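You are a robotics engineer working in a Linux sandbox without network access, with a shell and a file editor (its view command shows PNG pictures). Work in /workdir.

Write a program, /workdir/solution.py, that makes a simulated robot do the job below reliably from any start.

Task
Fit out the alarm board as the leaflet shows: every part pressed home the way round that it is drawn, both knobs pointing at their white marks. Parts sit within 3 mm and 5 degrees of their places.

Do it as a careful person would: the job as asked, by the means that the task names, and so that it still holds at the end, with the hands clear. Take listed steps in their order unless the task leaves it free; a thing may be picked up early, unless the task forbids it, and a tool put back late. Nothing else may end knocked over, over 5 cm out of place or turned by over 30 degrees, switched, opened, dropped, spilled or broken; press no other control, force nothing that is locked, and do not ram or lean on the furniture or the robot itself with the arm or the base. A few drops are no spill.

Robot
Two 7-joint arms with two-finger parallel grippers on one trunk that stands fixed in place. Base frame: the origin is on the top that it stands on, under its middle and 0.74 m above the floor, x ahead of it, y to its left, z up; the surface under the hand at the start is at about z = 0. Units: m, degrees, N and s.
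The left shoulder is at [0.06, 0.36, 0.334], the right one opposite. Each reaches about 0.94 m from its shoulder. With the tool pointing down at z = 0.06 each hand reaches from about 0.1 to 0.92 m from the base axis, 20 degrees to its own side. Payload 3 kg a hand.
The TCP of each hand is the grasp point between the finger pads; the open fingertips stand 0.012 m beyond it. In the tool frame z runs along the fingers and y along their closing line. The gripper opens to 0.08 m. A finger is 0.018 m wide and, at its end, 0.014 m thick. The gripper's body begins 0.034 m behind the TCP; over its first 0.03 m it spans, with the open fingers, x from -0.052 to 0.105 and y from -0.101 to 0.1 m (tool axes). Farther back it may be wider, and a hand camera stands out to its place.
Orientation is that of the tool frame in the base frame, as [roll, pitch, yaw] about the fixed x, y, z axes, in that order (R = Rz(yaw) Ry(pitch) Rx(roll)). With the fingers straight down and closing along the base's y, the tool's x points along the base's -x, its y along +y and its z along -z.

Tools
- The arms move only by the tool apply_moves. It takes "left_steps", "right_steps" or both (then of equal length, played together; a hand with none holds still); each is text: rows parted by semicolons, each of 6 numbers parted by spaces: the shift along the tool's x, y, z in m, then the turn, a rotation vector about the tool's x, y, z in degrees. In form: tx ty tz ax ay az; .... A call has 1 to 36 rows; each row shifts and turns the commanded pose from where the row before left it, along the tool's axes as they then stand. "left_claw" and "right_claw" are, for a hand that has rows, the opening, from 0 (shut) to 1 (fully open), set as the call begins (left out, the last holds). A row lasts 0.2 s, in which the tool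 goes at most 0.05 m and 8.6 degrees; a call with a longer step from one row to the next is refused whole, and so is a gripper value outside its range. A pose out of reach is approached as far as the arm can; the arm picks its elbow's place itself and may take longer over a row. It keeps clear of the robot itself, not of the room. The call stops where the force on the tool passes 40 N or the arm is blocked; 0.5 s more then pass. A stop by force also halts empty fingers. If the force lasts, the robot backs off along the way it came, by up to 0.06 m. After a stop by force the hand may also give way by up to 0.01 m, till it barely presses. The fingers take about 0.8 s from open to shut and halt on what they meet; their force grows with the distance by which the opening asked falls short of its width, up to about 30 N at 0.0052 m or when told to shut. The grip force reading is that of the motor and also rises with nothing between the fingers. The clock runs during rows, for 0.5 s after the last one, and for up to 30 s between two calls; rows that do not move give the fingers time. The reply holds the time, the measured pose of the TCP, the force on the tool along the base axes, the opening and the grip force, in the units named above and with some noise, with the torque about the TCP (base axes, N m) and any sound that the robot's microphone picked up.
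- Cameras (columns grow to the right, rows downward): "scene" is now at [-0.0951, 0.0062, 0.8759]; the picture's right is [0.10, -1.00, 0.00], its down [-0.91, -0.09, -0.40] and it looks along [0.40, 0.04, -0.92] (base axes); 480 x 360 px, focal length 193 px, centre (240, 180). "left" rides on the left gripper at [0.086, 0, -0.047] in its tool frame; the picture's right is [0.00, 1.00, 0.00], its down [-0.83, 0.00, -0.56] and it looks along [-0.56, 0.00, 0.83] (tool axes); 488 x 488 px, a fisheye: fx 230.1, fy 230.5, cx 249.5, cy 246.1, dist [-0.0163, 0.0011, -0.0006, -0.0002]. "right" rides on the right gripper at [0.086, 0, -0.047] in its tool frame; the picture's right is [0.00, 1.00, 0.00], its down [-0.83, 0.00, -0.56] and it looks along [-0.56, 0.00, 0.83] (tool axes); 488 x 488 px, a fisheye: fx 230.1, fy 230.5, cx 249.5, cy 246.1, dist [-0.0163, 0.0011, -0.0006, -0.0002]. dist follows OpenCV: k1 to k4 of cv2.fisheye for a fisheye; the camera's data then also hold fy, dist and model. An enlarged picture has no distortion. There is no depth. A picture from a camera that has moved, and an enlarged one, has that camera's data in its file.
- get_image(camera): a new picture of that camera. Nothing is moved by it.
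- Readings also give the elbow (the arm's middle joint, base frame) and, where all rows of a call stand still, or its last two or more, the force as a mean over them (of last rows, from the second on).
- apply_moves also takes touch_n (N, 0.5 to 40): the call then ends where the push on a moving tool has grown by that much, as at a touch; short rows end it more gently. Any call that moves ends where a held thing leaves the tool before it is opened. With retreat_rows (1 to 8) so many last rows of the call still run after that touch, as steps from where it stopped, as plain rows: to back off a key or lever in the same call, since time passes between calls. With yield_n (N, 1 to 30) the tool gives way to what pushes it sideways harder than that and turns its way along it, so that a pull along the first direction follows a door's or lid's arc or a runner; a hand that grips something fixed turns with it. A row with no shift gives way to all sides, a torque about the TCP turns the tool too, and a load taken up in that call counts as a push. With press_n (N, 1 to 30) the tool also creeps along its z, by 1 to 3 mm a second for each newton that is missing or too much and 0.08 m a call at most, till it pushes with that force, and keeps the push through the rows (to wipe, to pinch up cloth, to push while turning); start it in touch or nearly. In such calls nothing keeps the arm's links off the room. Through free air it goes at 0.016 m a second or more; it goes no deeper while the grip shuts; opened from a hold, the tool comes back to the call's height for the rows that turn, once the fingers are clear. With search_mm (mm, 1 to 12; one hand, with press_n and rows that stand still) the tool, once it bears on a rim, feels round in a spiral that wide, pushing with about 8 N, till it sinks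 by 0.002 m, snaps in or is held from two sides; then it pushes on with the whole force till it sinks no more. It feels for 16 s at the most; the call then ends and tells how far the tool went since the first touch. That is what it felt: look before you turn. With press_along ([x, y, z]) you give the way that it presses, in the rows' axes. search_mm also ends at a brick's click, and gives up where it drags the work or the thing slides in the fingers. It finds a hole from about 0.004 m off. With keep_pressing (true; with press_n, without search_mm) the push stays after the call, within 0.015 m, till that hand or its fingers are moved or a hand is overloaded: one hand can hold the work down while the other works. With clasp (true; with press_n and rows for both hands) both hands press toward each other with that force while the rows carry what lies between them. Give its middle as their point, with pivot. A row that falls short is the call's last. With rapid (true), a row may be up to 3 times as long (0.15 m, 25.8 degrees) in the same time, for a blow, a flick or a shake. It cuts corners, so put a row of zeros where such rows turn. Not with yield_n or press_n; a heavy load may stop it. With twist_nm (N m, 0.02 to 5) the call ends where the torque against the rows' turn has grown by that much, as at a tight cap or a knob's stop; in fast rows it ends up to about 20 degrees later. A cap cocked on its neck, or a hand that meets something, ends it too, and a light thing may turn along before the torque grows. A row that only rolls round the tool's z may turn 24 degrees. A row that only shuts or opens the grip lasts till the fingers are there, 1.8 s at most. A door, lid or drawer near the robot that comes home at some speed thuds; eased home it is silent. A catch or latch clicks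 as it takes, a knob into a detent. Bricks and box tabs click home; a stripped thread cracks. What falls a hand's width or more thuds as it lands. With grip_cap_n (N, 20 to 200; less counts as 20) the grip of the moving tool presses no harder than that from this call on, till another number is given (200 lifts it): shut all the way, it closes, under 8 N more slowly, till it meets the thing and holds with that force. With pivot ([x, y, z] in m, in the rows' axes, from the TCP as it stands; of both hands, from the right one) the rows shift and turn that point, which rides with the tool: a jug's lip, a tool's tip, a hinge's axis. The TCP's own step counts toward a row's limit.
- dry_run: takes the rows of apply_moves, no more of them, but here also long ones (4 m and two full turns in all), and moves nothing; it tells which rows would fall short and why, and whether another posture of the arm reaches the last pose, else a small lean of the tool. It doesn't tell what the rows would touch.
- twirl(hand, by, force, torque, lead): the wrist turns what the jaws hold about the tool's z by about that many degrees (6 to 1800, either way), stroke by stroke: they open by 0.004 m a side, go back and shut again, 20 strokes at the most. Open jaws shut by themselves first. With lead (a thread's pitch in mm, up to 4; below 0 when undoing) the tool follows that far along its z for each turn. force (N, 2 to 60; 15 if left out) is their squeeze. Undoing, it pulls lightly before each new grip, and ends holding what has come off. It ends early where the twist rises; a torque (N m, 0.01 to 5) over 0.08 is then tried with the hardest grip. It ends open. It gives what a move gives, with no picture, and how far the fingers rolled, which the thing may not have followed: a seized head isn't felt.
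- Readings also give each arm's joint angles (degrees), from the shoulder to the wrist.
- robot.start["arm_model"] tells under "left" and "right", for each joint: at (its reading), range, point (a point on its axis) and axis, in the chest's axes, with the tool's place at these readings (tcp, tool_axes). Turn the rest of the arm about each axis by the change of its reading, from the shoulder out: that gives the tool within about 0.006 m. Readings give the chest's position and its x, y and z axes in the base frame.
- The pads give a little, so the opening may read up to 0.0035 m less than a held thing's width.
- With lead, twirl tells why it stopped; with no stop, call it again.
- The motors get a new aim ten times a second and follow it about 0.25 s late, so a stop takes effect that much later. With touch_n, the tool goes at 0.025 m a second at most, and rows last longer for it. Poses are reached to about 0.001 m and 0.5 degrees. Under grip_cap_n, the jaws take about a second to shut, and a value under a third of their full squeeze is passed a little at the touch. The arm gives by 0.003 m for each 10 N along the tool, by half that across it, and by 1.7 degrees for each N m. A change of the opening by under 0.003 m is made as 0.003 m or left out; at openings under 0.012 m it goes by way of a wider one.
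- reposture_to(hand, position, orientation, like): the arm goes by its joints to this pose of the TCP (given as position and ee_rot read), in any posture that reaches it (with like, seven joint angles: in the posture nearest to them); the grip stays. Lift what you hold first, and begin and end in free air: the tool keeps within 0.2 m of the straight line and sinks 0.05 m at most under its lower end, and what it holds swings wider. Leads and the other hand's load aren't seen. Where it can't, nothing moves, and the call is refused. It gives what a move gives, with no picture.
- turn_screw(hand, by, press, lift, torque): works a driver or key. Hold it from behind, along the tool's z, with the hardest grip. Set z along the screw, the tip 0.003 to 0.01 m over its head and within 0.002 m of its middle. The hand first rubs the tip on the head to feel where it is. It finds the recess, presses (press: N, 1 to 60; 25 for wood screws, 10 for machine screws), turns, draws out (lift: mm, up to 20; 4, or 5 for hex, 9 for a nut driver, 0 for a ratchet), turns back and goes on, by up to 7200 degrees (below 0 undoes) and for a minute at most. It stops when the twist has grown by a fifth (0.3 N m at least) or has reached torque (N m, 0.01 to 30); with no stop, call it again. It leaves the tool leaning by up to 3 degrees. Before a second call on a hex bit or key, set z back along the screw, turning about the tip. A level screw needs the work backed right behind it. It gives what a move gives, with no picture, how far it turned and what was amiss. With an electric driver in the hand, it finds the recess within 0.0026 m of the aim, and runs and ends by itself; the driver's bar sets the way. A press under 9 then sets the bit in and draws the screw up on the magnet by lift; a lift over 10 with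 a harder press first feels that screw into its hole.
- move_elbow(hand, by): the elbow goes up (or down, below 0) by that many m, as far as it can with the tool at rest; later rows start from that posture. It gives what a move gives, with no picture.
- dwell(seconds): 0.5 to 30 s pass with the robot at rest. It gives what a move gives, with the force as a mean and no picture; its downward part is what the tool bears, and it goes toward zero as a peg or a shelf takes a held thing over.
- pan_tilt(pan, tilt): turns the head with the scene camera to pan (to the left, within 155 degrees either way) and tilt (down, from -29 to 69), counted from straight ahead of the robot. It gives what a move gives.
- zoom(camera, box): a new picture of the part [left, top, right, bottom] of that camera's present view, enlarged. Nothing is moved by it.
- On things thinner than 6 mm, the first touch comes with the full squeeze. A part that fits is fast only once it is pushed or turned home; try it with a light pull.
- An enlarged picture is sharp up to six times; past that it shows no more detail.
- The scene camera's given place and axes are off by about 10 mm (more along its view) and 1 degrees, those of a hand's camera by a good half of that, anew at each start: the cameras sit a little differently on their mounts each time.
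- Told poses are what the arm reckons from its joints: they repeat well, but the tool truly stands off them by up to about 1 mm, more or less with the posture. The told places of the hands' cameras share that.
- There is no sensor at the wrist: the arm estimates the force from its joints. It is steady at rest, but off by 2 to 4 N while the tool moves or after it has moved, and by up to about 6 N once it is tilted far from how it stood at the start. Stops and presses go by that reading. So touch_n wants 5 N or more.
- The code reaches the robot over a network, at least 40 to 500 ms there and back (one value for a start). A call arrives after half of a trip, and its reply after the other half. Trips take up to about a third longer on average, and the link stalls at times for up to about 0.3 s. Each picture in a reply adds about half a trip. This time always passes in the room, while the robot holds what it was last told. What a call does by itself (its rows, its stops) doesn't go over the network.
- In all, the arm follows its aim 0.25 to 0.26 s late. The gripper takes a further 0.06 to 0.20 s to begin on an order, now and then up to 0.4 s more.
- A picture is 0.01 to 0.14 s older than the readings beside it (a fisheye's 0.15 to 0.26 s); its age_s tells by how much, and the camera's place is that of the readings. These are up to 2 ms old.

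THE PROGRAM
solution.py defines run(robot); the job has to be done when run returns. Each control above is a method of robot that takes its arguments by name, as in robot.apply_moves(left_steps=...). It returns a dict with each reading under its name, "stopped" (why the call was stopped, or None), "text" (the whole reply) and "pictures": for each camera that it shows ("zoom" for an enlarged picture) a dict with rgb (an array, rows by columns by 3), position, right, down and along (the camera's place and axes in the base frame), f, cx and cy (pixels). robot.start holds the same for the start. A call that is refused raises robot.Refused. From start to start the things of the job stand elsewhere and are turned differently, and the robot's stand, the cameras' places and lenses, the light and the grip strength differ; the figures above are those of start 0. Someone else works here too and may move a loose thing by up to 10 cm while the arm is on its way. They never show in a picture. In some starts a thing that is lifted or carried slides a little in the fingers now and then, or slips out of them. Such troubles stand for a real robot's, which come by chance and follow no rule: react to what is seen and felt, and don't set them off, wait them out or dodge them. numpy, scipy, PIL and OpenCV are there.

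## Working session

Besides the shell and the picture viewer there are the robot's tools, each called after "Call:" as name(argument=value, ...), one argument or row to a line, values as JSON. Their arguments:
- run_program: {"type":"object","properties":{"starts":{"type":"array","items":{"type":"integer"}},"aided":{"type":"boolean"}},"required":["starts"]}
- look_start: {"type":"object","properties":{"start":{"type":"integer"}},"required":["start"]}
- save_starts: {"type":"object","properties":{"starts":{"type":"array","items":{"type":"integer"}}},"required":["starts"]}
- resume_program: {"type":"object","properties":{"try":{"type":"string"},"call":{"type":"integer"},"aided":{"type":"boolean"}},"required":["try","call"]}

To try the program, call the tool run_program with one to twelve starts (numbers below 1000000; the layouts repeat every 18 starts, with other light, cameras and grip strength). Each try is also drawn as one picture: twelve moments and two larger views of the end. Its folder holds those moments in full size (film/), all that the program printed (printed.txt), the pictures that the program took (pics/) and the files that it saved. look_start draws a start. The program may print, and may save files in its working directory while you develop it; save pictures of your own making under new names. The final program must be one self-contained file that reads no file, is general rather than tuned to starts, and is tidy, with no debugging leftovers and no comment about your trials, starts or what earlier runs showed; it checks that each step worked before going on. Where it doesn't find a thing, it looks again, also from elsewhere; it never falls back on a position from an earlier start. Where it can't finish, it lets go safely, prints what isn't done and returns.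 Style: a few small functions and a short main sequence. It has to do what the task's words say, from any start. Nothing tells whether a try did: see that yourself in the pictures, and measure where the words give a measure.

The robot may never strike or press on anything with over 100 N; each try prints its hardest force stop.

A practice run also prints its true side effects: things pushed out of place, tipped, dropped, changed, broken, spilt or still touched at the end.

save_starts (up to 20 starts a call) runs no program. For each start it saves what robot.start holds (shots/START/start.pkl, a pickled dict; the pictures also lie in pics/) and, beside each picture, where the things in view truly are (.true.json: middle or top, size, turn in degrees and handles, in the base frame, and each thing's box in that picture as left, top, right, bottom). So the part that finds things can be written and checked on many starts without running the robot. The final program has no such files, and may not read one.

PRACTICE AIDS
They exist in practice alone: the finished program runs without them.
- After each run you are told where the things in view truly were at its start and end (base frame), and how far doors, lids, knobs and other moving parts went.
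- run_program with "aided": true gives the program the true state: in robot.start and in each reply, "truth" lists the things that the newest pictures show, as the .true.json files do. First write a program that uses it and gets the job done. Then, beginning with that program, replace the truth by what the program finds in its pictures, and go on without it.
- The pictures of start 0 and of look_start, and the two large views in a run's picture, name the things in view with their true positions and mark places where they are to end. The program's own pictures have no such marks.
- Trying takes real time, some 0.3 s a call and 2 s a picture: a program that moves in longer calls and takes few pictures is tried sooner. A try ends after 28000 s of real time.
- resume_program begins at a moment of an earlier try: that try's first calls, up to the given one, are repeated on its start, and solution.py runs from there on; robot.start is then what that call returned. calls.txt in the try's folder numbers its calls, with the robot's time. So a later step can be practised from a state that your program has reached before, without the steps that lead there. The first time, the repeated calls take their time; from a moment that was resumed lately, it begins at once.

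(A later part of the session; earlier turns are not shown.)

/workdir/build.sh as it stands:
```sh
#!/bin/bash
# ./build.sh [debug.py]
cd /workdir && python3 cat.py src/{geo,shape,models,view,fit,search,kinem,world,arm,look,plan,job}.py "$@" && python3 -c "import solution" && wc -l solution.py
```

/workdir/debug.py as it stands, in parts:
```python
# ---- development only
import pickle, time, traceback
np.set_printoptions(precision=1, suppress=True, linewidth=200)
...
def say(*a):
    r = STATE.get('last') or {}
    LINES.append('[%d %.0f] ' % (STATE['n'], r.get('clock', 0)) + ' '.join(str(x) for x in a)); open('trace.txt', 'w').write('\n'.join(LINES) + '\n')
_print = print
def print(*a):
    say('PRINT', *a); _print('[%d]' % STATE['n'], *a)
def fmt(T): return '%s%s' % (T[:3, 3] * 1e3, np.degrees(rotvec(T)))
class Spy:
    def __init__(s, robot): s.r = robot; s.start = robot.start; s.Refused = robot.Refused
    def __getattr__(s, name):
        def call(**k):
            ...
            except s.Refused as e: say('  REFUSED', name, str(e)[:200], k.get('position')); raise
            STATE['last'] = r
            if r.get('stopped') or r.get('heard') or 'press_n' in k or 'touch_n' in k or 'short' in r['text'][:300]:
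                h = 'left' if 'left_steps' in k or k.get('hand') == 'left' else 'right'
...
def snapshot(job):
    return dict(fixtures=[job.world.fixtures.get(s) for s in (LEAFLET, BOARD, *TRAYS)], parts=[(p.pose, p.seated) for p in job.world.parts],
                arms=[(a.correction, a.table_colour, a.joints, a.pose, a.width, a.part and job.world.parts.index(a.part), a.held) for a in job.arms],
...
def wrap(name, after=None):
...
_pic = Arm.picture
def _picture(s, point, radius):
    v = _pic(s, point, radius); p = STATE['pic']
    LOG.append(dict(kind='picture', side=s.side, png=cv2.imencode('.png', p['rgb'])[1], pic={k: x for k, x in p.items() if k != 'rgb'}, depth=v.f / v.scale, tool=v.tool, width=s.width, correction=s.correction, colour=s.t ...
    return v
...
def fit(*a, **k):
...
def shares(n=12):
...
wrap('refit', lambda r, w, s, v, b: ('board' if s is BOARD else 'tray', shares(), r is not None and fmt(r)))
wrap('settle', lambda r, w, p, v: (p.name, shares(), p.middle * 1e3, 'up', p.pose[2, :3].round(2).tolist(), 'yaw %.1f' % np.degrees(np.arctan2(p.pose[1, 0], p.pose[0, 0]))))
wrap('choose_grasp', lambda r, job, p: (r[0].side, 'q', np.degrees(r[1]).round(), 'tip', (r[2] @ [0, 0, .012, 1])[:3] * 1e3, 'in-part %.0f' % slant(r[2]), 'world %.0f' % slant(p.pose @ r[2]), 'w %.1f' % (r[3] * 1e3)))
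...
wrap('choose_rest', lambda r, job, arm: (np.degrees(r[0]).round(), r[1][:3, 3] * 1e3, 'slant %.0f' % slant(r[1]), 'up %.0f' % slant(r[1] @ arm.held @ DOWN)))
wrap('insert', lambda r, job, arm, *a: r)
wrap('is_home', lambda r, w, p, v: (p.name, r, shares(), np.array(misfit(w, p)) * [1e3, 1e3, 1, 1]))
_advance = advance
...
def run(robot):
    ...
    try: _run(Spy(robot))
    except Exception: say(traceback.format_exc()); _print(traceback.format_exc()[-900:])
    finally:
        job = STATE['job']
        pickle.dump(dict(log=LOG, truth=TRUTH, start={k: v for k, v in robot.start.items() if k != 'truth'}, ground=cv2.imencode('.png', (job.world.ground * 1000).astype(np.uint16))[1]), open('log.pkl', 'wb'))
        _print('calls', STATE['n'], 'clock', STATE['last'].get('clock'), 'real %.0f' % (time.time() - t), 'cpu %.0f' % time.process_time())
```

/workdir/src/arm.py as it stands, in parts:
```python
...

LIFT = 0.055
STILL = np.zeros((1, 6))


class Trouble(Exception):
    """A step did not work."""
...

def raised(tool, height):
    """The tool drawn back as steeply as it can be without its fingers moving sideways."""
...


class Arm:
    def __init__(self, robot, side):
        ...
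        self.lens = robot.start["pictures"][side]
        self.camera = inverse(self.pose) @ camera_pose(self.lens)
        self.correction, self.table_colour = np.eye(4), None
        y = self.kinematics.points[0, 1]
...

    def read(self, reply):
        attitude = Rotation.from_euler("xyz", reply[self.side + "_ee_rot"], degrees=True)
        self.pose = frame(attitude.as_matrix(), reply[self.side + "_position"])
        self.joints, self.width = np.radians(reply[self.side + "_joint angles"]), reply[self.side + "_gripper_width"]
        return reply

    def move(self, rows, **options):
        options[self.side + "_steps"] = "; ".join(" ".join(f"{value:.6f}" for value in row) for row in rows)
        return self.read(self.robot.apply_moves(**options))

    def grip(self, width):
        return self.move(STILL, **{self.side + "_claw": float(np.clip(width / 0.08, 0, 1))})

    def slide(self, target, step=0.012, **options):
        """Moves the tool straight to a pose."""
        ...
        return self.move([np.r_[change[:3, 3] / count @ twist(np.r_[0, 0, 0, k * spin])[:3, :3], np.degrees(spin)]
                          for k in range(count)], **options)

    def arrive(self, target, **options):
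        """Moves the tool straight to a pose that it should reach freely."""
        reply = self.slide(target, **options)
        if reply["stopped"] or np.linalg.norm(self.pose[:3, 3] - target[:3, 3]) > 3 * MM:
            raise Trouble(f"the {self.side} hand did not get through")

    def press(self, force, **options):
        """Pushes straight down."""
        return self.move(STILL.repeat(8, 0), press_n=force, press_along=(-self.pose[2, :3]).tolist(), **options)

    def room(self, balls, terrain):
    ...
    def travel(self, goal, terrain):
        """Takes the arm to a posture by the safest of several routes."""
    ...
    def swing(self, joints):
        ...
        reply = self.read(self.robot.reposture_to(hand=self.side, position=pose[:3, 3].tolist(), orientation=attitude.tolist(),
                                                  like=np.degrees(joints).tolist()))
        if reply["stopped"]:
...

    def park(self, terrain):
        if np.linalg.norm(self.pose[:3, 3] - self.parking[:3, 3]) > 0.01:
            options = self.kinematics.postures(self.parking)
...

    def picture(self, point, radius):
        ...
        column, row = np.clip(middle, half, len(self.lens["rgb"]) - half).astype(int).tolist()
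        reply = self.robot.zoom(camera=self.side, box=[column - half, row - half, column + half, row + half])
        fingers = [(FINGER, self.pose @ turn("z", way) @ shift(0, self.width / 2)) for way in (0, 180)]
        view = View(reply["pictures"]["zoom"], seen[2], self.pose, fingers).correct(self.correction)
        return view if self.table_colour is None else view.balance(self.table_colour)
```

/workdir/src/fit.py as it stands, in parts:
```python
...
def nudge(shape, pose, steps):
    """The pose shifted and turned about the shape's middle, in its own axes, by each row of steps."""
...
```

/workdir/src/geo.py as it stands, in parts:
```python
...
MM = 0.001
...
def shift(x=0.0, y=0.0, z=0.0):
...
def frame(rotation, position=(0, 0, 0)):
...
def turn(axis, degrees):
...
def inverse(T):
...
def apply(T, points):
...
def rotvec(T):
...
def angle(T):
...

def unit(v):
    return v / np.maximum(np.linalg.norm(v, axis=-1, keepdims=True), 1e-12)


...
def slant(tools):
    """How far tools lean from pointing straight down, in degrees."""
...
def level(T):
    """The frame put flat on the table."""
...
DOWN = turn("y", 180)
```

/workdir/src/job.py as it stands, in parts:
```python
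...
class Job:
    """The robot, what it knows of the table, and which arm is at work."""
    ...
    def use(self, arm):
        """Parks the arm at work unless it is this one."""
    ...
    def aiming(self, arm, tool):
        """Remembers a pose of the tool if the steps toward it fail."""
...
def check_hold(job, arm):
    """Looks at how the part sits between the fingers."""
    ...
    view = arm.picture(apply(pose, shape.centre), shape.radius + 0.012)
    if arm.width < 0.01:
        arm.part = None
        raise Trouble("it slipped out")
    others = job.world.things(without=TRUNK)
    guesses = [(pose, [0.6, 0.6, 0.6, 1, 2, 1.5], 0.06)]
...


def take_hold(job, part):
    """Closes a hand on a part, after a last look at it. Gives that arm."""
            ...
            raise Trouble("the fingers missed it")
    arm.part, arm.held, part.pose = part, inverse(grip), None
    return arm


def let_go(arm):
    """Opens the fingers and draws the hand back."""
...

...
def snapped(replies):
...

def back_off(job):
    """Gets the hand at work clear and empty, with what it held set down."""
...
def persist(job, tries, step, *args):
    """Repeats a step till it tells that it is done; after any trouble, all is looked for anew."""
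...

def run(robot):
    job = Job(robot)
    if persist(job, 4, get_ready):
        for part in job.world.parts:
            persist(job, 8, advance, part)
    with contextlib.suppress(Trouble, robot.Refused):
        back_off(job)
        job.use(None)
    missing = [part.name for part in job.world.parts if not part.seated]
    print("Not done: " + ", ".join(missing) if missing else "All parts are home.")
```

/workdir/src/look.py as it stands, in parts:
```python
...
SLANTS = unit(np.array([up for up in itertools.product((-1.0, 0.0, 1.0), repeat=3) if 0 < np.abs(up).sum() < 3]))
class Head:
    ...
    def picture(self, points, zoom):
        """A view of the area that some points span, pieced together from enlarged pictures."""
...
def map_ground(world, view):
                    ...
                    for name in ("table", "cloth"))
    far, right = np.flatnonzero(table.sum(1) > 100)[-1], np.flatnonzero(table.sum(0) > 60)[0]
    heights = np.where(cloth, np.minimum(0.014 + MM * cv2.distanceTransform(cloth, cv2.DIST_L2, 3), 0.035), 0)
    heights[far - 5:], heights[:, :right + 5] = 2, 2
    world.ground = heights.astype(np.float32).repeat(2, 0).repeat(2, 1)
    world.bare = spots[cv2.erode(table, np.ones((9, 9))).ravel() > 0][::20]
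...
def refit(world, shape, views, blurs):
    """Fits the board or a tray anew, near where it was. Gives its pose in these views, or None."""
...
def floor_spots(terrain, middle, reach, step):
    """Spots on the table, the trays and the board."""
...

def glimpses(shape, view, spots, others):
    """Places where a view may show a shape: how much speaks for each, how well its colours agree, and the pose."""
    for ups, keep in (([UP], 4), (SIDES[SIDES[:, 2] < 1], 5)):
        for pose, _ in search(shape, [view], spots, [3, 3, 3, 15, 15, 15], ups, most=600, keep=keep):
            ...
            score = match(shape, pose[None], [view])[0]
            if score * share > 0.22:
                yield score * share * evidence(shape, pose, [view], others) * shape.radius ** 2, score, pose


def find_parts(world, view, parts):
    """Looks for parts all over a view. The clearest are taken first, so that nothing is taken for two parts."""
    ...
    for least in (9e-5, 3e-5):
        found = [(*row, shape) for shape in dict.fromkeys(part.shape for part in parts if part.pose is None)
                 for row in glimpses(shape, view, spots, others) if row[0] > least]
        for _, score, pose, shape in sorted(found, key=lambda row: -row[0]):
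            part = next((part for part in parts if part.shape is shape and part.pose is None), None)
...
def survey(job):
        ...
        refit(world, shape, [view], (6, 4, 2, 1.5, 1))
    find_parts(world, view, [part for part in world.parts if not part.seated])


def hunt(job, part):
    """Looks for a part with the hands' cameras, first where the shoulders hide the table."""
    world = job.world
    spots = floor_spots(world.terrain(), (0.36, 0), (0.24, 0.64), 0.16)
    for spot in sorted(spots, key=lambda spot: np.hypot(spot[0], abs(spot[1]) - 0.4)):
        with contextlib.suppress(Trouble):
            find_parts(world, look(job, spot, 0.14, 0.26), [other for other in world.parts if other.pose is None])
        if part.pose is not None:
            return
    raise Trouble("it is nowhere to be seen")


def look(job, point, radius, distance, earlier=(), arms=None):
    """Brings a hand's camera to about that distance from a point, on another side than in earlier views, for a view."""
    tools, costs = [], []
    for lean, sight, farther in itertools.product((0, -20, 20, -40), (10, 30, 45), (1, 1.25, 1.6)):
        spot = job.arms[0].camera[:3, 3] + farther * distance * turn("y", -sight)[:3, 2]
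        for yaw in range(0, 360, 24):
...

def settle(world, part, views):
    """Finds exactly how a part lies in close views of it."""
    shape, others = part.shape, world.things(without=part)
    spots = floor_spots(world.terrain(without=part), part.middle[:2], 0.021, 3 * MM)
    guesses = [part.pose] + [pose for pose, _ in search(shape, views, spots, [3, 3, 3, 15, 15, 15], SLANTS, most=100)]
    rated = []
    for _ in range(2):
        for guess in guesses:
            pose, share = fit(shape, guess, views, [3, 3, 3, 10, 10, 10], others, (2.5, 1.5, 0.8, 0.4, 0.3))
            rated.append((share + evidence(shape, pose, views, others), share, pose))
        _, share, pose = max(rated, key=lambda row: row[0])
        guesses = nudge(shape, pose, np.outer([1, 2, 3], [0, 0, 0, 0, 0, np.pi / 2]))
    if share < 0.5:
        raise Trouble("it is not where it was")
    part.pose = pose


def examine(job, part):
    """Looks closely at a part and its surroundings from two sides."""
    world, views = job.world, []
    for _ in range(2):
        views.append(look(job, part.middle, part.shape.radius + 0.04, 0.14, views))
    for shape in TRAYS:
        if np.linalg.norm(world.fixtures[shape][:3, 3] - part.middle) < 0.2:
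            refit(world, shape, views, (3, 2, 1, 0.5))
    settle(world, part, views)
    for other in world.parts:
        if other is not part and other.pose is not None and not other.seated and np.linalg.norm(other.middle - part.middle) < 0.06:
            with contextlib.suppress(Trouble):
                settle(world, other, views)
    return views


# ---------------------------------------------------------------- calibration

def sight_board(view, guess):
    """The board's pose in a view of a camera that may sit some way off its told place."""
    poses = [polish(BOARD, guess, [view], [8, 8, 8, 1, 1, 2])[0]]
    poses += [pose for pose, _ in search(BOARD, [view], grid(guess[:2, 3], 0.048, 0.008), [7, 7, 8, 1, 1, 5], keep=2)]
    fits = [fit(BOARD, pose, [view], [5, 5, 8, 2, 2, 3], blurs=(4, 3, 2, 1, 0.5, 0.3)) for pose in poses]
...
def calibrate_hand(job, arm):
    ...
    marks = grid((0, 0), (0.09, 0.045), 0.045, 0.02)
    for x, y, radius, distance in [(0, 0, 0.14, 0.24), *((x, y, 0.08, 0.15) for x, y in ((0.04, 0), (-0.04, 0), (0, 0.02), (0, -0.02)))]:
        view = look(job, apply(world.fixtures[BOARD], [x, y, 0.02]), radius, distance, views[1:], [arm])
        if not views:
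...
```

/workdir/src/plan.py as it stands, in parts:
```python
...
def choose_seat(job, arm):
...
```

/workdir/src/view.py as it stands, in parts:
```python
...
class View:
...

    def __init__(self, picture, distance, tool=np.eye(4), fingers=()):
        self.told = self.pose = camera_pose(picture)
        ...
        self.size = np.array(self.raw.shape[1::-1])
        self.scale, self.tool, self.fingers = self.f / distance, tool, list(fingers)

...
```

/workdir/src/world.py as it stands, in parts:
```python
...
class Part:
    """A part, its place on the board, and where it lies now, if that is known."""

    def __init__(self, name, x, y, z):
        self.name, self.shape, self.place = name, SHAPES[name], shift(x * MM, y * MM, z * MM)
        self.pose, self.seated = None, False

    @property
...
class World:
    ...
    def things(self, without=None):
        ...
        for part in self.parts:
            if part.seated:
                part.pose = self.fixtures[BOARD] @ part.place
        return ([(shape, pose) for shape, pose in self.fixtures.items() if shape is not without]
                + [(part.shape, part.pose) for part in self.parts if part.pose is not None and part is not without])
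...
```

```bash
cd /workdir && python3 - <<'E'
import re
def sub(path, old, new, count=1):
    s=open(path).read(); assert old in s, (path, old); open(path,'w').write(s.replace(old,new,count))
# ---- arm
sub('src/arm.py','''LIFT = 0.055
STILL = np.zeros((1, 6))
''','''LIFT = 0.055
GIVE = 0.3 * MM  # how far the arm yields to one newton
MOUNT = np.array([0.086, 0, -0.047])  # the camera in the tool's frame
STILL = np.zeros((1, 6))
''')
sub('src/arm.py','''        self.camera = inverse(self.pose) @ camera_pose(self.lens)
''','''        self.camera = frame((inverse(self.pose) @ camera_pose(self.lens))[:3, :3], MOUNT)
''')
sub('src/arm.py','''    def read(self, reply):
        attitude = Rotation.from_euler("xyz", reply[self.side + "_ee_rot"], degrees=True)
        self.pose = frame(attitude.as_matrix(), reply[self.side + "_position"])
        self.joints, self.width = np.radians(reply[self.side + "_joint angles"]), reply[self.side + "_gripper_width"]
        return reply

    def move(self, rows, **options):
        options[self.side + "_steps"] = "; ".join(" ".join(f"{value:.6f}" for value in row) for row in rows)
        return self.read(self.robot.apply_moves(**options))

    def grip(self, width):
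        return self.move(STILL, **{self.side + "_claw": float(np.clip(width / 0.08, 0, 1))})
''','''    def read(self, reply, aim=None):
        """Takes in a reply. Where the tool got to its aim, that is more exact than the reading."""
        attitude = Rotation.from_euler("xyz", reply[self.side + "_ee_rot"], degrees=True)
        self.pose = frame(attitude.as_matrix(), reply[self.side + "_position"])
        if aim is not None and distance(aim, self.pose) < 2 * MM and angle(inverse(aim) @ self.pose) < 1.5:
            self.pose = aim
        self.joints, self.width = np.radians(reply[self.side + "_joint angles"]), reply[self.side + "_gripper_width"]
        return reply

    def move(self, rows, aim=None, **options):
        options[self.side + "_steps"] = "; ".join(" ".join(f"{value:.6f}" for value in row) for row in rows)
        return self.read(self.robot.apply_moves(**options), aim)

    def grip(self, width):
        self.move(STILL, self.pose, **{self.side + "_claw": float(np.clip(width / 0.08, 0, 1))})
''')
sub('src/arm.py','''                          for k in range(count)], **options)''','''                          for k in range(count)], target, **options)''')
sub('src/arm.py','''        if reply["stopped"] or np.linalg.norm(self.pose[:3, 3] - target[:3, 3]) > 3 * MM:''','''        if reply["stopped"] or distance(self.pose, target) > 3 * MM:''')
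sub('src/arm.py','''        """Pushes straight down."""
        return self.move(STILL.repeat(8, 0), press_n=force, press_along=(-self.pose[2, :3]).tolist(), **options)
''','''        """Pushes straight down and takes the load off again. Tells whether something snapped in."""
        up = self.pose[2, :3]
        reply = self.move(STILL.repeat(10, 0), press_n=force, press_along=(-up).tolist(), **options)
        load = reply[self.side + "_contact_force"][2]
        if load > 6:
            self.move(np.tile(np.r_[up * GIVE * (load - 3) / 2, 0, 0, 0], (2, 1)))
        return snapped(reply)
''')
sub('src/arm.py','''def raised(tool, height):''','''def snapped(reply):
    return any(sound in str(reply.get("heard")) for sound in ("snap", "click"))


def raised(tool, height):''')
sub('src/arm.py','''                                                  like=np.degrees(joints).tolist()))''','''                                                  like=np.degrees(joints).tolist()), pose)''')
sub('src/arm.py','''        if np.linalg.norm(self.pose[:3, 3] - self.parking[:3, 3]) > 0.01:''','''        if distance(self.pose, self.parking) > 0.01:''')
sub('src/arm.py','''        reply = self.robot.zoom(camera=self.side, box=[column - half, row - half, column + half, row + half])
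''','''        picture = self.robot.zoom(camera=self.side, box=[column - half, row - half, column + half, row + half])["pictures"]["zoom"]
        self.pose[:3, 3] = picture["position"] - self.pose[:3, :3] @ MOUNT
''')
sub('src/arm.py','''View(reply["pictures"]["zoom"], seen[2]''','''View(picture, seen[2]''')
sub('src/geo.py','''def unit(v):''','''def distance(A, B):
    return np.linalg.norm(A[:3, 3] - B[:3, 3])


def unit(v):''')
sub('src/view.py','''picture, distance, tool''','''picture, depth, tool''')
sub('src/view.py','''self.f / distance, tool''','''self.f / depth, tool''')
s=open('src/look.py').read()
s=s.replace('def look(job, point, radius, distance,','def look(job, point, radius, away,').replace('farther * distance *','farther * away *').replace('for x, y, radius, distance in','for x, y, radius, away in').replace('radius, distance, views[1:]','radius, away, views[1:]').replace("to about that distance from a point","about that far away from a point")
open('src/look.py','w').write(s)
# ---- world
sub('src/world.py','''    """A part, its place on the board, and where it lies now, if that is known."""

    def __init__(self, name, x, y, z):
        self.name, self.shape, self.place = name, SHAPES[name], shift(x * MM, y * MM, z * MM)
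        self.pose, self.seated = None, False
''','''    """A part, its place on the board, and what is known of it."""

    def __init__(self, name, x, y, z):
        self.name, self.shape, self.place = name, SHAPES[name], shift(x * MM, y * MM, z * MM)
        self.pose = self.plugged = None  # where it is; and where on the board, while it is in its socket
        self.pressed = self.done = False
        self.lost_at, self.mirages = None, []  # where it was last, and where it was not, though it seemed to be
''')
sub('src/world.py','''            if part.seated:
                part.pose = self.fixtures[BOARD] @ part.place
''','''            if part.plugged is not None:
                part.pose = self.fixtures[BOARD] @ part.plugged
''')
open('src/world.py','a').write('''
    def misfit(self, part):
        """How a part lies against the nearest of its seats: aside and too high (m), tipped and turned (degrees)."""
        offset = min((inverse(seat) @ part.pose for seat in self.seats(part)), key=angle)
        return np.linalg.norm(offset[:2, 3]), offset[2, 3], slant(offset @ DOWN), np.degrees(rotvec(offset)[2])

    def put(self, part, pose):
        """Notes where a part is. One that is in its socket goes along with the board from now on."""
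        part.pose, part.plugged, part.lost_at = pose, None, pose[:3, 3]
        aside, high, tipped, turned = self.misfit(part)
        if aside < 2.5 * MM and high < 4 * MM and tipped < 8 and (abs(turned) < 20 or part.name == "knob"):
            part.plugged = inverse(self.fixtures[BOARD]) @ pose
''')
# ---- look
sub('src/look.py','''    far, right = np.flatnonzero(table.sum(1) > 100)[-1], np.flatnonzero(table.sum(0) > 60)[0]
''','''    far, (right, left) = np.flatnonzero(table.sum(1) > 100)[-1], np.flatnonzero(table.sum(0) > 60)[[0, -1]]
''')
sub('src/look.py','''    heights[far - 5:], heights[:, :right + 5] = 2, 2
''','''    heights[:, left + 20:], heights[far - 5:], heights[:, :right + 5] = 0.035, 2, 2
''')
sub('src/look.py','''        found = [(*row, shape) for shape in dict.fromkeys(part.shape for part in parts if part.pose is None)
                 for row in glimpses(shape, view, spots, others) if row[0] > least]
''','''        found = [(*row, shape) for shape, part in {part.shape: part for part in parts if part.pose is None}.items()
                 for row in glimpses(part, view, spots, others) if row[0] > least]
''')
sub('src/look.py','''def glimpses(shape, view, spots, others):
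    """Places where a view may show a shape: how much speaks for each, how well its colours agree, and the pose."""
''','''def glimpses(part, view, spots, others):
    """Places where a view may show a part: how much speaks for each, how well its colours agree, and the pose."""
    shape = part.shape
''')
sub('src/look.py','''            if score * share > 0.22:
                yield score * share * evidence(shape, pose, [view], others) * shape.radius ** 2, score, pose
''','''            doubt = sum(np.linalg.norm(apply(pose, shape.centre) - spot) < 0.015 for spot in part.mirages)
            if score * share > 0.22:
                yield score * share * evidence(shape, pose, [view], others) * shape.radius ** 2 / 30 ** doubt, score, pose
''')
sub('src/look.py','''[part for part in world.parts if not part.seated])''','''[part for part in world.parts if part.plugged is None])''')
s=open('src/look.py').read()
a=s.index('def hunt'); b=s.index('def look(')
s=s[:a]+'''def hunt(job, part):
    """Looks for a part with the hands' cameras: first where it was last, on the board and behind the shoulders."""
    world = job.world
    likely = np.array([[0.15, -0.36, 0], [0.15, 0.36, 0]] if part.lost_at is None else [part.lost_at, world.fixtures[BOARD][:3, 3]])
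    spots = floor_spots(world.terrain(), (0.36, 0), (0.24, 0.64), 0.16)
    for spot in [*likely, *sorted(spots, key=lambda spot: np.linalg.norm(likely - spot, axis=1).min())]:
        with contextlib.suppress(Trouble):
            find_parts(world, look(job, spot * [1, 1, 0], 0.14, 0.26), [other for other in world.parts if other.pose is None])
        if part.pose is not None:
            return
    part.pose, part.mirages = world.seats(part)[0], []


'''+s[b:]
a=s.index('def settle'); b=s.index('# ---------------------------------------------------------------- calibration')
s=s[:a]+'''def settle(world, part, views):
    """Finds exactly how a part lies in close views of it. Tells whether it is there."""
    shape, others, terrain = part.shape, world.things(without=part), world.terrain(without=part)
    spots = floor_spots(terrain, part.middle[:2], 0.021, 3 * MM)
    guesses = [part.pose] + [pose for pose, _ in search(shape, views, spots, [3, 3, 3, 15, 15, 15], SLANTS, most=100)]
    rated = []
    for _ in range(2):
        for guess in guesses:
            pose, share = fit(shape, guess, views, [3, 3, 3, 10, 10, 10], others, (2.5, 1.5, 0.8, 0.4, 0.3))
            corners = apply(pose, shape.corners)
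            share *= (corners[:, 2] - terrain.height(corners, -4).clip(max=0.014)).min() > -3 * MM
            rated.append((share + evidence(shape, pose, views, others), share, pose))
        _, share, pose = max(rated, key=lambda row: row[0])
        guesses = nudge(shape, pose, np.outer([1, 2, 3], [0, 0, 0, 0, 0, np.pi / 2]))
    if share > 0.5:
        world.put(part, pose)
    return share > 0.5


def examine(job, part):
    """Looks closely at a part and its surroundings from two sides."""
    world, views = job.world, []
    for _ in range(2):
        views.append(look(job, part.middle, part.shape.radius + 0.04, 0.14, views))
    for shape in (BOARD, *TRAYS):
        if (np.abs(apply(inverse(world.fixtures[shape]), part.middle)) < shape.corners.max(0) + 0.04).all():
            if refit(world, shape, views, (3, 2, 1, 0.5)) is None and part.plugged is not None:
                raise Trouble("the board is not where it was")
    if not settle(world, part, views):
        part.mirages.append(part.middle)
        part.plugged = None
        raise Trouble(f"the {part.name} is not where it was")
    for other in world.parts:
        if other is not part and other.pose is not None and other.plugged is None and np.linalg.norm(other.middle - part.middle) < 0.06:
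            settle(world, other, views)
    return views


'''+s[b:]
open('src/look.py','w').write(s)
# ---- job
s=open('src/job.py').read()
a=s.index('def let_go'); b=s.index('def back_off')
s=s[:a]+'''def let_go(job, arm):
    """Opens the fingers and draws the hand back."""
    job.world.put(arm.part, arm.pose @ arm.held)
    arm.part = None
    arm.grip(arm.width + 2 * GAP + MM)
    arm.slide(raised(arm.pose, LIFT))


def set_down(job, arm):
    joints, tool = choose_rest(job, arm)
    with job.aiming(arm, tool):
        arm.travel(joints, job.world.terrain())
        rest = tool @ arm.held
        check_hold(job, arm)
        tool = shift(0, 0, np.subtract(*(apply(T, arm.part.shape.corners)[:, 2].min() for T in (rest, tool @ arm.held)))) @ tool
        arm.arrive(shift(0, 0, 0.004) @ tool)
    arm.slide(shift(0, 0, -MM) @ tool, step=0.0008, touch_n=5)
    let_go(job, arm)


def line_up(job, arm, seat, height):
    """Brings the held part over its seat by a look at it and at the board. Gives the tool's pose with the part home."""
    check_hold(job, arm)
    view = arm.picture(apply(job.world.fixtures[BOARD], seat[:3, 3]), 0.07)
    view.fingers.append((arm.part.shape, arm.pose @ arm.held))
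    board = refit(job.world, BOARD, [view], (3, 1.5, 0.7, 0.4, 0.3))
    if board is None:
        raise Trouble("the board is not where it was")
    home = frame((level(board) @ seat)[:3, :3], apply(board, seat[:3, 3])) @ inverse(arm.held)
    arm.arrive(shift(0, 0, height) @ home)
    return home


def insert(job, arm, joints, number):
    """Presses the held part into one of its seats and lets go."""
    world, part = job.world, arm.part
    seat = inverse(world.fixtures[BOARD]) @ world.seats(part)[number]
    with job.aiming(arm, world.fixtures[BOARD] @ seat @ inverse(arm.held)):
        arm.travel(joints, world.terrain())
        line_up(job, arm, seat, 0.013)
        for _ in range(3):
            home = line_up(job, arm, seat, 0.011)
            touch = arm.slide(shift(0, 0, -MM) @ home, step=0.0012, touch_n=6)
            part.pressed = arm.press(25) or snapped(touch) or arm.press(25, search_mm=3)
            if part.pressed or arm.pose[2, 3] - home[2, 3] < 3.5 * MM:
                arm.held = inverse(arm.pose) @ world.seats(part)[number]
                return let_go(job, arm)
            arm.slide(shift(0, 0, 0.013) @ home)
        raise Trouble(f"the {part.name} does not go in")


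def adjust(job, part):
    """Takes hold of a part that is in its socket, turns it to its mark if it is a knob, and presses it once more."""
    turned = job.world.misfit(part)[3]
    arm = take_hold(job, part)
    if part.name == "knob":
        arm.slide(arm.pose @ arm.held @ turn("z", -turned) @ inverse(arm.held))
    arm.press(30)
    part.pressed = True
    let_go(job, arm)


def is_home(world, part, views):
    """Whether views show a part, which has been pressed, in its seat."""
    board = refit(world, BOARD, views, (2, 1, 0.5, 0.3))
    if board is None or part.plugged is None:
        return False
    pose, share = fit(part.shape, board @ part.plugged, views, [0.3, 0.3, 3, 3, 3, 8], world.things(without=part), (3, 2, 1, 0.5, 0.3))
    if share > 0.5:
        world.put(part, level(board) @ inverse(board) @ pose)
    aside, high, tipped, turned = world.misfit(part)
    return part.pressed and share > 0.5 and aside < 1.5 * MM and high < 1.2 * MM and tipped < 3 and abs(turned) < 2.5


def advance(job, part):
    """Takes a part one step on: home, or down again so that it is easier to take. Tells whether it is seen to be home."""
    if part.pose is None:
        hunt(job, part)
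    views = examine(job, part)
    if part.plugged is None:
        arm = take_hold(job, part)
        arm.arrive(shift(0, 0, LIFT) @ arm.pose)
        check_hold(job, arm)
        way = choose_seat(job, arm)
        insert(job, arm, *way) if way else set_down(job, arm)
    elif is_home(job.world, part, views):
        return True
    else:
        adjust(job, part)
    return part.plugged is not None and is_home(job.world, part, [job.active.picture(part.middle, 0.06)])


'''+s[b:]
a=s.index('def run(')
s=s[:a]+'''def run(robot):
    job = Job(robot)
    parts = job.world.parts
    if persist(job, 4, get_ready):
        for part in parts + [part for part in parts if part.name == "knob"]:  # knobs turn freely, so they are checked again
            part.done = persist(job, 10, advance, part)
    with contextlib.suppress(Trouble, robot.Refused):
        back_off(job)
        job.use(None)
    missing = [part.name for part in parts if not part.done]
    print("Not done: " + ", ".join(missing) if missing else "All parts are home.")
'''
s=s.replace('''    arm.part, arm.held, part.pose = part, inverse(grip), None
''','''    arm.part, arm.held, part.pose, part.plugged = part, inverse(arm.pose) @ pose, None, None
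''')
s=s.replace('''    if arm.width < 0.01:
        arm.part = None
        raise Trouble("it slipped out")
''','''    if arm.width < 0.01:
        arm.part.lost_at, arm.part = arm.pose[:3, 3], None
        raise Trouble("a part slipped out")
''')
open('src/job.py','w').write(s)
# ---- debug
s=open('debug.py').read()
s=s.replace("(p.pose, p.seated)","(p.pose, p.plugged)").replace("np.array(misfit(w, p))","np.array(w.misfit(p))")
s=s.replace("LINES.append('[%d %.0f] ' % (STATE['n'], r.get('clock', 0)) + ' '.join(str(x) for x in a))","LINES.append(re.sub(r'np\\.[a-z0-9]+\\(([^)]*)\\)', r'\\1', '[%d] ' % STATE['n'] + ' '.join(str(x) for x in a)).replace('array(', '').replace('\\'', '').replace('  ', ' '))").replace("import pickle,","import re, pickle,")
s=s.replace("""    say('PRINT', *a); _print('[%d]' % STATE['n'], *a)
""","""    say('PRINT', *a); _print('[%d]' % STATE['n'], *a)
    STATE['prints'] = STATE.get('prints', 0) + ('Trying' in str(a[0]))
    if STATE['prints'] == 12 and 'Trying' in str(a[0]): raise KeyError('too many troubles')
""")
s=s.replace("            STATE['last'] = r\n","            if 'clock' in r: STATE['last'] = r\n")
s=s.replace("wrap('settle', lambda r, w, p, v: (p.name, shares()","wrap('settle', lambda r, w, p, v: (p.name, r, shares()")
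s=s.replace("wrap('insert', lambda r, job, arm, *a: r)\n","")
s=s.replace("""    v = _pic(s, point, radius); p = STATE['pic']
""","""    before = s.pose.copy(); v = _pic(s, point, radius); p = STATE['pic']
""").replace("point=point, radius=radius,","point=point, radius=radius, before=before,")
s=s.replace("""    except Exception: say(traceback.format_exc()); _print(traceback.format_exc()[-900:])""","""    except Exception: say(traceback.format_exc()); _print(traceback.format_exc()[-500:])""")
s=s.replace("""        pickle.dump(""","""        with contextlib.suppress(Exception):
            b = TRUTH['alarm board']; B = shift(*b['centre'][:2]) @ turn('z', b['yaw'])
            say('truth', [(n[:8], (apply(inverse(B), x['centre']) * 1e3).round().astype(int).tolist(), (x.get('yaw', 0) - b['yaw'] + 180) % 360 - 180) for n, x in TRUTH.items() if 'key' in n])
        pickle.dump(""")
open('debug.py','w').write(s)
E
./build.sh debug.py; grep -n "seated" src/*.py debug.py; rm -rf runs/013_start0/pics
```

```text
1587 solution.py
```

Call:
run_program(
  starts=[0],
  aided=true,
)

```text
start 0: the program ran to its end; ended at 2294 s after 1532 calls; force stops 4, the hardest at 40 N; side effects: none; picture: runs/014_start0/film.png
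truly, at the start (base frame, m): alarm board middle [0.271, 0.023, 0.016], turned 16.0 degrees; memory chip middle [0.337, 0.282, 0.011], turned 8.0 degrees; controller module middle [0.328, 0.233, 0.014], turned -90.0 degrees; blue relay middle [0.31, 0.364, 0.014], turned 30.0 degrees; round siren middle [0.325, -0.199, 0.017], turned -35.0 degrees; display module middle [0.398, 0.256, 0.014], turned -90.0 degrees; motion sensor middle [0.406, -0.139, 0.019], turned 168.0 degrees; smoke sensor middle [0.392, -0.21, 0.017], turned -82.0 degrees; green terminal block middle [0.42, -0.081, 0.008], turned 137.0 degrees; pointer knob middle [0.244, 0.283, 0.013], turned -166.0 degrees; pointer knob middle [0.21, 0.234, 0.013], turned 105.0 degrees; alarm leaflet middle [0.607, 0.057, 0.133], turned -93.0 degrees; beige parts tray middle [0.328, 0.285, 0.007], turned -90.0 degrees; grey parts tray middle [0.349, -0.229, 0.007], turned -90.0 degrees; orange t-shirt middle [0.375, 0.566, 0.007], its own corners (two of the hem, then the upper outer ends) [[0.237, 0.434, 0.011], [0.512, 0.433, 0.011], [0.422, 0.542, 0.005], [0.328, 0.544, 0.005]], the middle of its top edge [0.375, 0.455, 0.006], 44% lying open
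truly, at the end (base frame, m): alarm board middle [0.28, 0.028, 0.016], turned 16.0 degrees; memory chip middle [0.269, 0.022, 0.021], turned 16.0 degrees; controller module middle [0.216, 0.007, 0.023], turned 16.0 degrees; blue relay middle [0.312, 0.034, 0.027], turned 16.0 degrees; round siren middle [0.352, 0.046, 0.027], turned 15.0 degrees; display module middle [0.218, 0.056, 0.023], turned 16.0 degrees; motion sensor middle [0.291, 0.078, 0.029], turned 16.0 degrees; smoke sensor middle [0.339, 0.092, 0.027], turned 16.0 degrees; green terminal block middle [0.376, 0.006, 0.027], turned 16.0 degrees; pointer knob middle [0.254, -0.028, 0.029], turned 18.0 degrees; pointer knob middle [0.218, -0.038, 0.029], turned 22.0 degrees; red key top middle [0.234, -0.319, 0.011], turned -30.0 degrees; yellow key top middle [0.316, -0.01, 0.025], turned -164.0 degrees; green key top middle [0.345, -0.002, 0.025], turned 18.0 degrees
[698] Trying again: no hand can take it
[724] Trying again: no hand can take it
[750] Trying again: no hand can take it
[776] Trying again: the red key is not where it was
[923] Trying again: no hand can take it
[948] Trying again: no hand can take it
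[974] Trying again: no hand can take it
[1000] Trying again: no hand can take it
[1026] Trying again: the red key is not where it was
[1173] Trying again: the red key is not where it was
[1532] Not done: knob, red key
calls 1532 clock 2293.9 real 1940 cpu 337
```

```bash
cd /workdir && cat > tr.sh <<'E'
#!/bin/bash
# tr.sh run from to : compact trace
awk -F'[][]' -v a=${2:-0} -v b=${3:-99999} '$2>=a && $2<=b' runs/$1*/trace.txt | grep -v -E "overview|refit \(tray|sight_board|choose_seat \(|touch_n: 9" | cut -c1-${4:-170}
E
chmod +x tr.sh; ./tr.sh 014 56 700 | grep -v -E "settle|refit|take_hold"
```

```text
[56] calibrate_hand (right, [-8. -3.2 14.1][ 0.4 0.9 -0.1], [270.5 24.  0. ][ 0.  0. 15.5]) 6s
[71] find_parts ([], mem[336 283 12] con[327 234 15] rel[309 365 16] sir[ 322 -198  19] dis[398 257 13] smo[ 391 -210  16] mot[ 405 -138  20] ter[419 -81  8] kno[209 234 
[71] ===== memory chip
[83] choose_grasp (right, q, [ 62., 45.,  6., 90., -6., 45., -28.]), tip, [0., 0., 8.]), in-part 0, world 0, w 37.0) 0s
[95] check_hold ([91, 91, 91], [-0.1 -0. -0.1][-0.3 0.7 0.6], w 35.8) 0s
[99] check_hold ([86, 84, 84], [ 0.1 -0.1 -0.1][ 0.  0.5 -0. ], w 35.8) 0s
[104] check_hold ([92, 91, 91], [-0.3 0.1 0.2][0.2 0.1 0. ], w 35.8) 0s
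[108]  apply_moves {touch_n: 6} z 42.7 F [-0.1, 0.4, 0.2] 
[109]  apply_moves {press_n: 25} z 34.7 F [-3.8, -9.1, 26.4] snap 
[114] is_home (memory chip, np.True_, [95], [0.2, 0.2, 0.4, 0.3])) 0s
[114] ===== controller
[124] choose_grasp (right, q, [ 61., 38.,  5., 103., -6., 40., -21.]), tip, [-0. , 0. , 9.5]), in-part 0, world 0, w 18.8) 1s
[136] check_hold ([68, 68, 68], [ 0.2 -0.1 -0.2][ 0.5 -0.1 0.2], w 17.8) 0s
[140] check_hold ([73, 72, 73], [ 0.5 0.2 -0.4][ 0.3 -0.2 -0.2], w 17.8) 0s
[145] check_hold ([67, 67, 68], [ 0. -0.1 -0.2][0. 0. 0.3], w 17.8) 0s
[149]  apply_moves {touch_n: 6} z 42.9 F [-0.1, -1.3, 3.6] 
[150]  apply_moves {press_n: 25} z 36.3 F [-1.4, -9.2, 26.5] snap 
[155] is_home (controller, np.True_, [69], [ 0.3, -0.1, 0.9, 0.5])) 0s
[155] ===== relay
[166] choose_grasp (right, q, [ 54., 51., 18., 88., 15., 25., -70.]), tip, [ 0. , 1.8, 15.1]), in-part 64, world 27, w 22.0) 0s
[176] check_hold ([96, 96, 89], [-0.7 -0.2 -0.6][-0.3 -0.4 1.3], w 21.4) 0s
[176] choose_seat None 0s
[176] choose_rest ([ 65., 45., -3., 96., -48., 78., -37.]), [445.9, 85.5, 22.4]), slant 56, up 8) 0s
[180] check_hold ([95, 95, 93], [ 0.2 -0. -0.2][-0.1 1.1 0. ], w 21.4) 0s
[182]  apply_moves {touch_n: 5} z 21.9 F [0.3, 0.2, 5.7] 
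[184] ===== relay
[195] choose_grasp (right, q, [ 45., 30.,  3., 118., -4., 33., 16.]), tip, [-0., 0., 12.]), in-part 0, world 1, w 17.0) 1s
[207] check_hold ([91, 91, 89], [ 1. -0.2 0.2][-0.6 -0.3 0.2], w 16.4) 0s
[210] check_hold ([92, 93, 59], [-0.1 0. -0. ][ 0.1 -0.1 0. ], w 16.4) 0s
[215] check_hold ([86, 86, 67], [-0. -0. -0.][ 0. -0.1 0.1], w 16.4) 0s
[219]  apply_moves {touch_n: 6} z 46.0 F [-0.2, -0.9, 2.0] 
[220]  apply_moves {press_n: 25} z 45.2 F [-5.3, -8.5, 25.0] 
[222]  apply_moves {press_n: 25, search_mm: 3} z 39.1 F [-1.9, -1.0, 4.4] snap 
[226] is_home (relay, np.True_, [91], [ 0.1, 0.3, 1.3, -0.5])) 0s
[226] ===== siren
[242] choose_grasp (left, q, [ 59., 33.,  6., 112., -5., 35., -14.]), tip, [ 0., -0., 11.]), in-part 0, world 0, w 23.0) 6s
[254] check_hold ([66, 67, 64, 66, 68, 65, 66, 87, 80], [ 0.9 -0. -0.9][ 0.5  0.1 -16.7], w 22.3) 0s
[258] check_hold ([94, 96, 77, 65, 83, 94, 95, 95, 77], [ 0.2 0.1 -0. ][ 0.  0.4 -0.1], w 22.3) 0s
[263] check_hold ([97, 97, 96, 94, 92, 97, 97, 96, 93], [-0.1 -0.1 -0.1][-0.2 -0.1 -0.2], w 22.3) 0s
[267]  apply_moves {touch_n: 6} z 38.2 F [-1.7, 1.2, 2.3] 
[268]  apply_moves {press_n: 25} z 36.9 F [-6.5, 7.0, 23.4] snap 
[273] is_home (siren, np.False_, [94], [ 0.1, 0.1, 0.5, -2.8])) 0s
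[273] ===== siren
[282] choose_grasp (left, q, [ 47.,  9.,  2., 151., -1., 21., 54.]), tip, [ 0., 0., 11.]), in-part 0, world 1, w 23.0) 6s
[293]  apply_moves {} z 93.0 F [-2.2, 0.2, -0.7] pop 
[295] check_hold ([74, 87, 67, 95, 95, 94, 82, 82, 76], [ 1. -0.1 0.5][-3.5 -8. 32.9], w 22.1) 0s
[298] check_hold ([99, 99, 98, 89, 88, 99, 99, 98, 89], [0.3 0. 0.1][-0.1 -1.6 0.2], w 22.1) 0s
[303] check_hold ([97, 96, 15, 89, 91, 95, 96, 91, 88], [-0. -0.  0.2][-0. -1. -0.3], w 22.1) 0s
[307]  apply_moves {touch_n: 6} z 39.8 F [-1.3, 0.0, 0.4] 
[308]  apply_moves {press_n: 25} z 38.5 F [-7.4, 4.4, 22.8] snap 
[313] is_home (siren, np.True_, [84], [ 0.1, -0.1, 0.5, 1.1])) 0s
[313] ===== display
[323] choose_grasp (left, q, [ 10.,  3.,  6., 164., -1., 14., -72.]), tip, [ 0., 0., 11.]), in-part 0, world 0, w 24.9) 2s
[334] check_hold ([88, 88, 88], [-0.3 -0.1 -0.5][-0.2 -0.3 0. ], w 24.2) 0s
[339] check_hold ([80, 81, 80], [ 0.2 0.2 -0.2][-0.  0.1 -0.1], w 24.2) 0s
[344] check_hold ([87, 87, 87], [ 0.3 0. -0.1][-0.3 0.2 -0. ], w 24.2) 0s
[348]  apply_moves {touch_n: 6} z 43.6 F [-2.4, 1.1, 1.2] 
[349]  apply_moves {press_n: 25} z 37.3 F [-4.2, 6.5, 25.0] snap 
[354] is_home (display, np.True_, [86], [0. , 0.1, 0.1, 0.2])) 0s
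[354] ===== smoke sensor
[364] choose_grasp (left, q, [ 54., 38.,  6., 103., -6., 40., -34.]), tip, [-5. , -0. , 10.3]), in-part 0, world 0, w 20.0) 2s
[375] check_hold ([89, 89, 89], [-0.1 0.  0.1][ 0.  0.7 -0.5], w 18.5) 0s
[379] check_hold ([91, 91, 89], [-0.6 0.1 0.5][0.1 0.6 0.1], w 18.5) 0s
[384] check_hold ([82, 82, 79], [ 0.5 0.1 -0.4][-0.1 -0.9 0. ], w 18.5) 0s
[388]  apply_moves {touch_n: 6} z 43.0 F [-1.6, 0.7, -1.4] 
[389]  apply_moves {press_n: 25} z 42.8 F [-8.0, 8.2, 24.4] 
[391]  apply_moves {press_n: 25, search_mm: 3} z 36.8 F [-1.8, 1.2, -0.1] snap 
[395] is_home (smoke sensor, np.True_, [77], [0.3, 0.3, 0.3, 0.4])) 0s
[395] ===== motion sensor
[405] choose_grasp (left, q, [ 48.,  32.,  7., 113.,  -6.,  36., -118.]), tip, [-4. , 0. , 14.8]), in-part 0, world 1, w 21.0) 1s
[415] check_hold ([87, 87, 86], [-0.2 -0.2 -0.1][-0.2 1.2 -0.6], w 20.4) 0s
[420] check_hold ([79, 81, 80], [ 0.1 0.1 -0. ][-0.1 0.1 0.1], w 20.4) 0s
[425] check_hold ([81, 81, 78], [-0.8 -0.1 0.7][-0.1 0.2 -0.1], w 20.4) 0s
[429]  apply_moves {touch_n: 6} z 47.4 F [-2.4, 0.8, -0.2] 
[430]  apply_moves {press_n: 25} z 46.6 F [-7.1, 7.4, 25.7] 
[431]  apply_moves {} z 47.3 F [-1.7, 0.4, -0.9] 
[432]  apply_moves {press_n: 25, search_mm: 3} z 40.9 F [-0.9, 2.2, -0.5] snap 
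[436] is_home (motion sensor, np.True_, [86], [ 0.3, 0.1, 1.6, -0.1])) 0s
[436] ===== terminal block
[446] choose_grasp (left, q, [ 47., 28.,  3., 127., -6., 20., 13.]), tip, [-4. , 0. , 16.4]), in-part 96, world 6, w 22.0) 0s
[457] check_hold ([90, 90, 66], [0.1 0. 0.9][ 0.1 0.4 -0. ], w 21.3) 0s
[457] choose_seat None 0s
[457] choose_rest ([ 45., 24.,  9., 132., -1., 18., -30.]), [370.3, -83.1, 16.9]), slant 6, up 90) 0s
[460] check_hold ([88, 89, 88], [-0.1 0.1 0.1][ 0.1 -0.2 -0. ], w 21.3) 0s
[462]  apply_moves {touch_n: 5} z 16.7 F [-1.0, 0.2, 0.7] 
[464] ===== terminal block
[473] choose_grasp (left, q, [ 38.,  37.,  22., 107., -26.,  66., -188.]), tip, [-1.8, 0. , 15.1]), in-part 64, world 26, w 22.0) 0s
[483] check_hold ([95, 94, 95], [-0.2 0.1 -0.3][0.1 0.4 0.4], w 21.3) 0s
[483] choose_seat None 0s
[483] choose_rest ([ 60., 66.,  6., 54.,  9., 114., 17.]), [ 274.8, -185.5,  27. ]), slant 56, up 8) 0s
[488] check_hold ([81, 82, 83], [-0.1 -0.2 -0. ][ 0.1 -0.  0.1], w 21.3) 0s
[490]  apply_moves {touch_n: 5} z 27.1 F [-0.3, 0.9, 0.0] 
[492] ===== terminal block
[502] choose_grasp (left, q, [ 61., 28.,  8., 120., -6., 33., -65.]), tip, [-0., -0., 12.]), in-part 0, world 1, w 16.0) 1s
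[513] check_hold ([81, 81, 81], [ 0. -0.1 -1.2][-0.7 -0.1 -0. ], w 15.4) 0s
[517] check_hold ([92, 92, 92], [-0.  0.1 0.1][-0.  0.3 -0.1], w 15.4) 0s
[522] check_hold ([88, 87, 87], [-0. -0.1 -0. ][0.2 0. 0.3], w 15.4) 0s
[526]  apply_moves {touch_n: 6} z 43.5 F [-0.5, 0.1, -0.5] 
[527]  apply_moves {press_n: 25} z 37.1 F [-2.1, 3.2, 2.6] snap 
[531] is_home (terminal block, np.True_, [91], [ 0.1, 0. , 0.4, -0.2])) 0s
[531] ===== knob
[547] choose_grasp (right, q, [ 68., 33.,  8., 113., -9., 34., -98.]), tip, [0., 0., 2.]), in-part 0, world 1, w 20.0) 1s
[559] check_hold ([92, 92, 20], [ 0.2 -0.1 -0.9][-0. -1.  0.1], w 19.6) 0s
[563] check_hold ([88, 89, 18], [ 0.5 -0.2 -0.1][-0.1 0.6 -0.1], w 19.6) 0s
[568] check_hold ([92, 92, 29], [-0.2 0.1 0. ][-0.2 -0.4 -0.3], w 19.6) 0s
[572]  apply_moves {touch_n: 6} z 44.2 F [0.6, -0.8, 0.0] 
[573]  apply_moves {press_n: 25} z 39.3 F [-2.7, -4.9, 25.7] 
[575]  apply_moves {press_n: 25, search_mm: 3} z 39.6 F [1.3, -0.9, 3.9] 
[578] check_hold ([36, 72, 30], [-2.6 0.1 -0.8][-0.4 16.3 0.1], w 19.6) 0s
[582]  apply_moves {touch_n: 6} z 34.3 F [-0.9, 0.9, 4.4] 
[583]  apply_moves {press_n: 25} z 32.7 F [-2.5, -2.2, 25.2] snap 
[588] is_home (knob, np.False_, [85], [ 0. , 0.1, 0.4, -4.3])) 0s
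[588] ===== knob
[597] is_home (knob, np.False_, [88], [ 0.1, 0.2, 0.5, -5.4])) 0s
[597] choose_grasp (right, q, [ 67.,  2., -3., 163., -1., 15., 40.]), tip, [0., 0., 2.]), in-part 0, world 0, w 20.0) 7s
[608]  apply_moves {press_n: 30} z 33.9 F [-3.5, -8.4, 32.0] 
[613] is_home (knob, np.False_, [83], [ 0.4, -0.5, 1. , -3.2])) 0s
[613] ===== knob
[622] is_home (knob, np.False_, [89], [ 0.1, 0.1, 0.5, -3.5])) 0s
[622] choose_grasp (right, q, [ 64.,  1., -0., 163., -1., 16., 38.]), tip, [0., 0., 4.]), in-part 0, world 1, w 20.0) 7s
[634]  apply_moves {press_n: 30} z 37.1 F [-3.0, -7.7, 28.3] 
[639] is_home (knob, np.True_, [86], [ 0.2, -0.1, 1. , -1.8])) 0s
[639] ===== knob
[649] choose_grasp (right, q, [ 53., 44., 24., 98., -25., 44., -60.]), tip, [ 0. , -0. , 5.3]), in-part 0, world 1, w 20.0) 2s
[661] check_hold ([85, 86, 66], [ 0.9 -0.1 -1.2][ 0.2 -0.6 -0.2], w 19.5) 0s
[666] check_hold ([93, 94, 90], [ 0.2 -0.1 -0. ][ 0.1 0.1 -0.1], w 19.5) 0s
[671] check_hold ([91, 91, 16], [-0. 0. 0.][ 0.  0. -0.1], w 19.5) 0s
[675]  apply_moves {touch_n: 6} z 47.2 F [1.1, 0.8, 2.3] 
[676]  apply_moves {press_n: 25} z 36.7 F [-5.1, -6.5, 23.9] snap 
[681] is_home (knob, np.True_, [84], [ 0.2, -0.2, 0.9, 2.2])) 0s
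[681] ===== red key
[698] choose_grasp TROUBLE no hand can take it
[698] PRINT Trying again: no hand can take it
```

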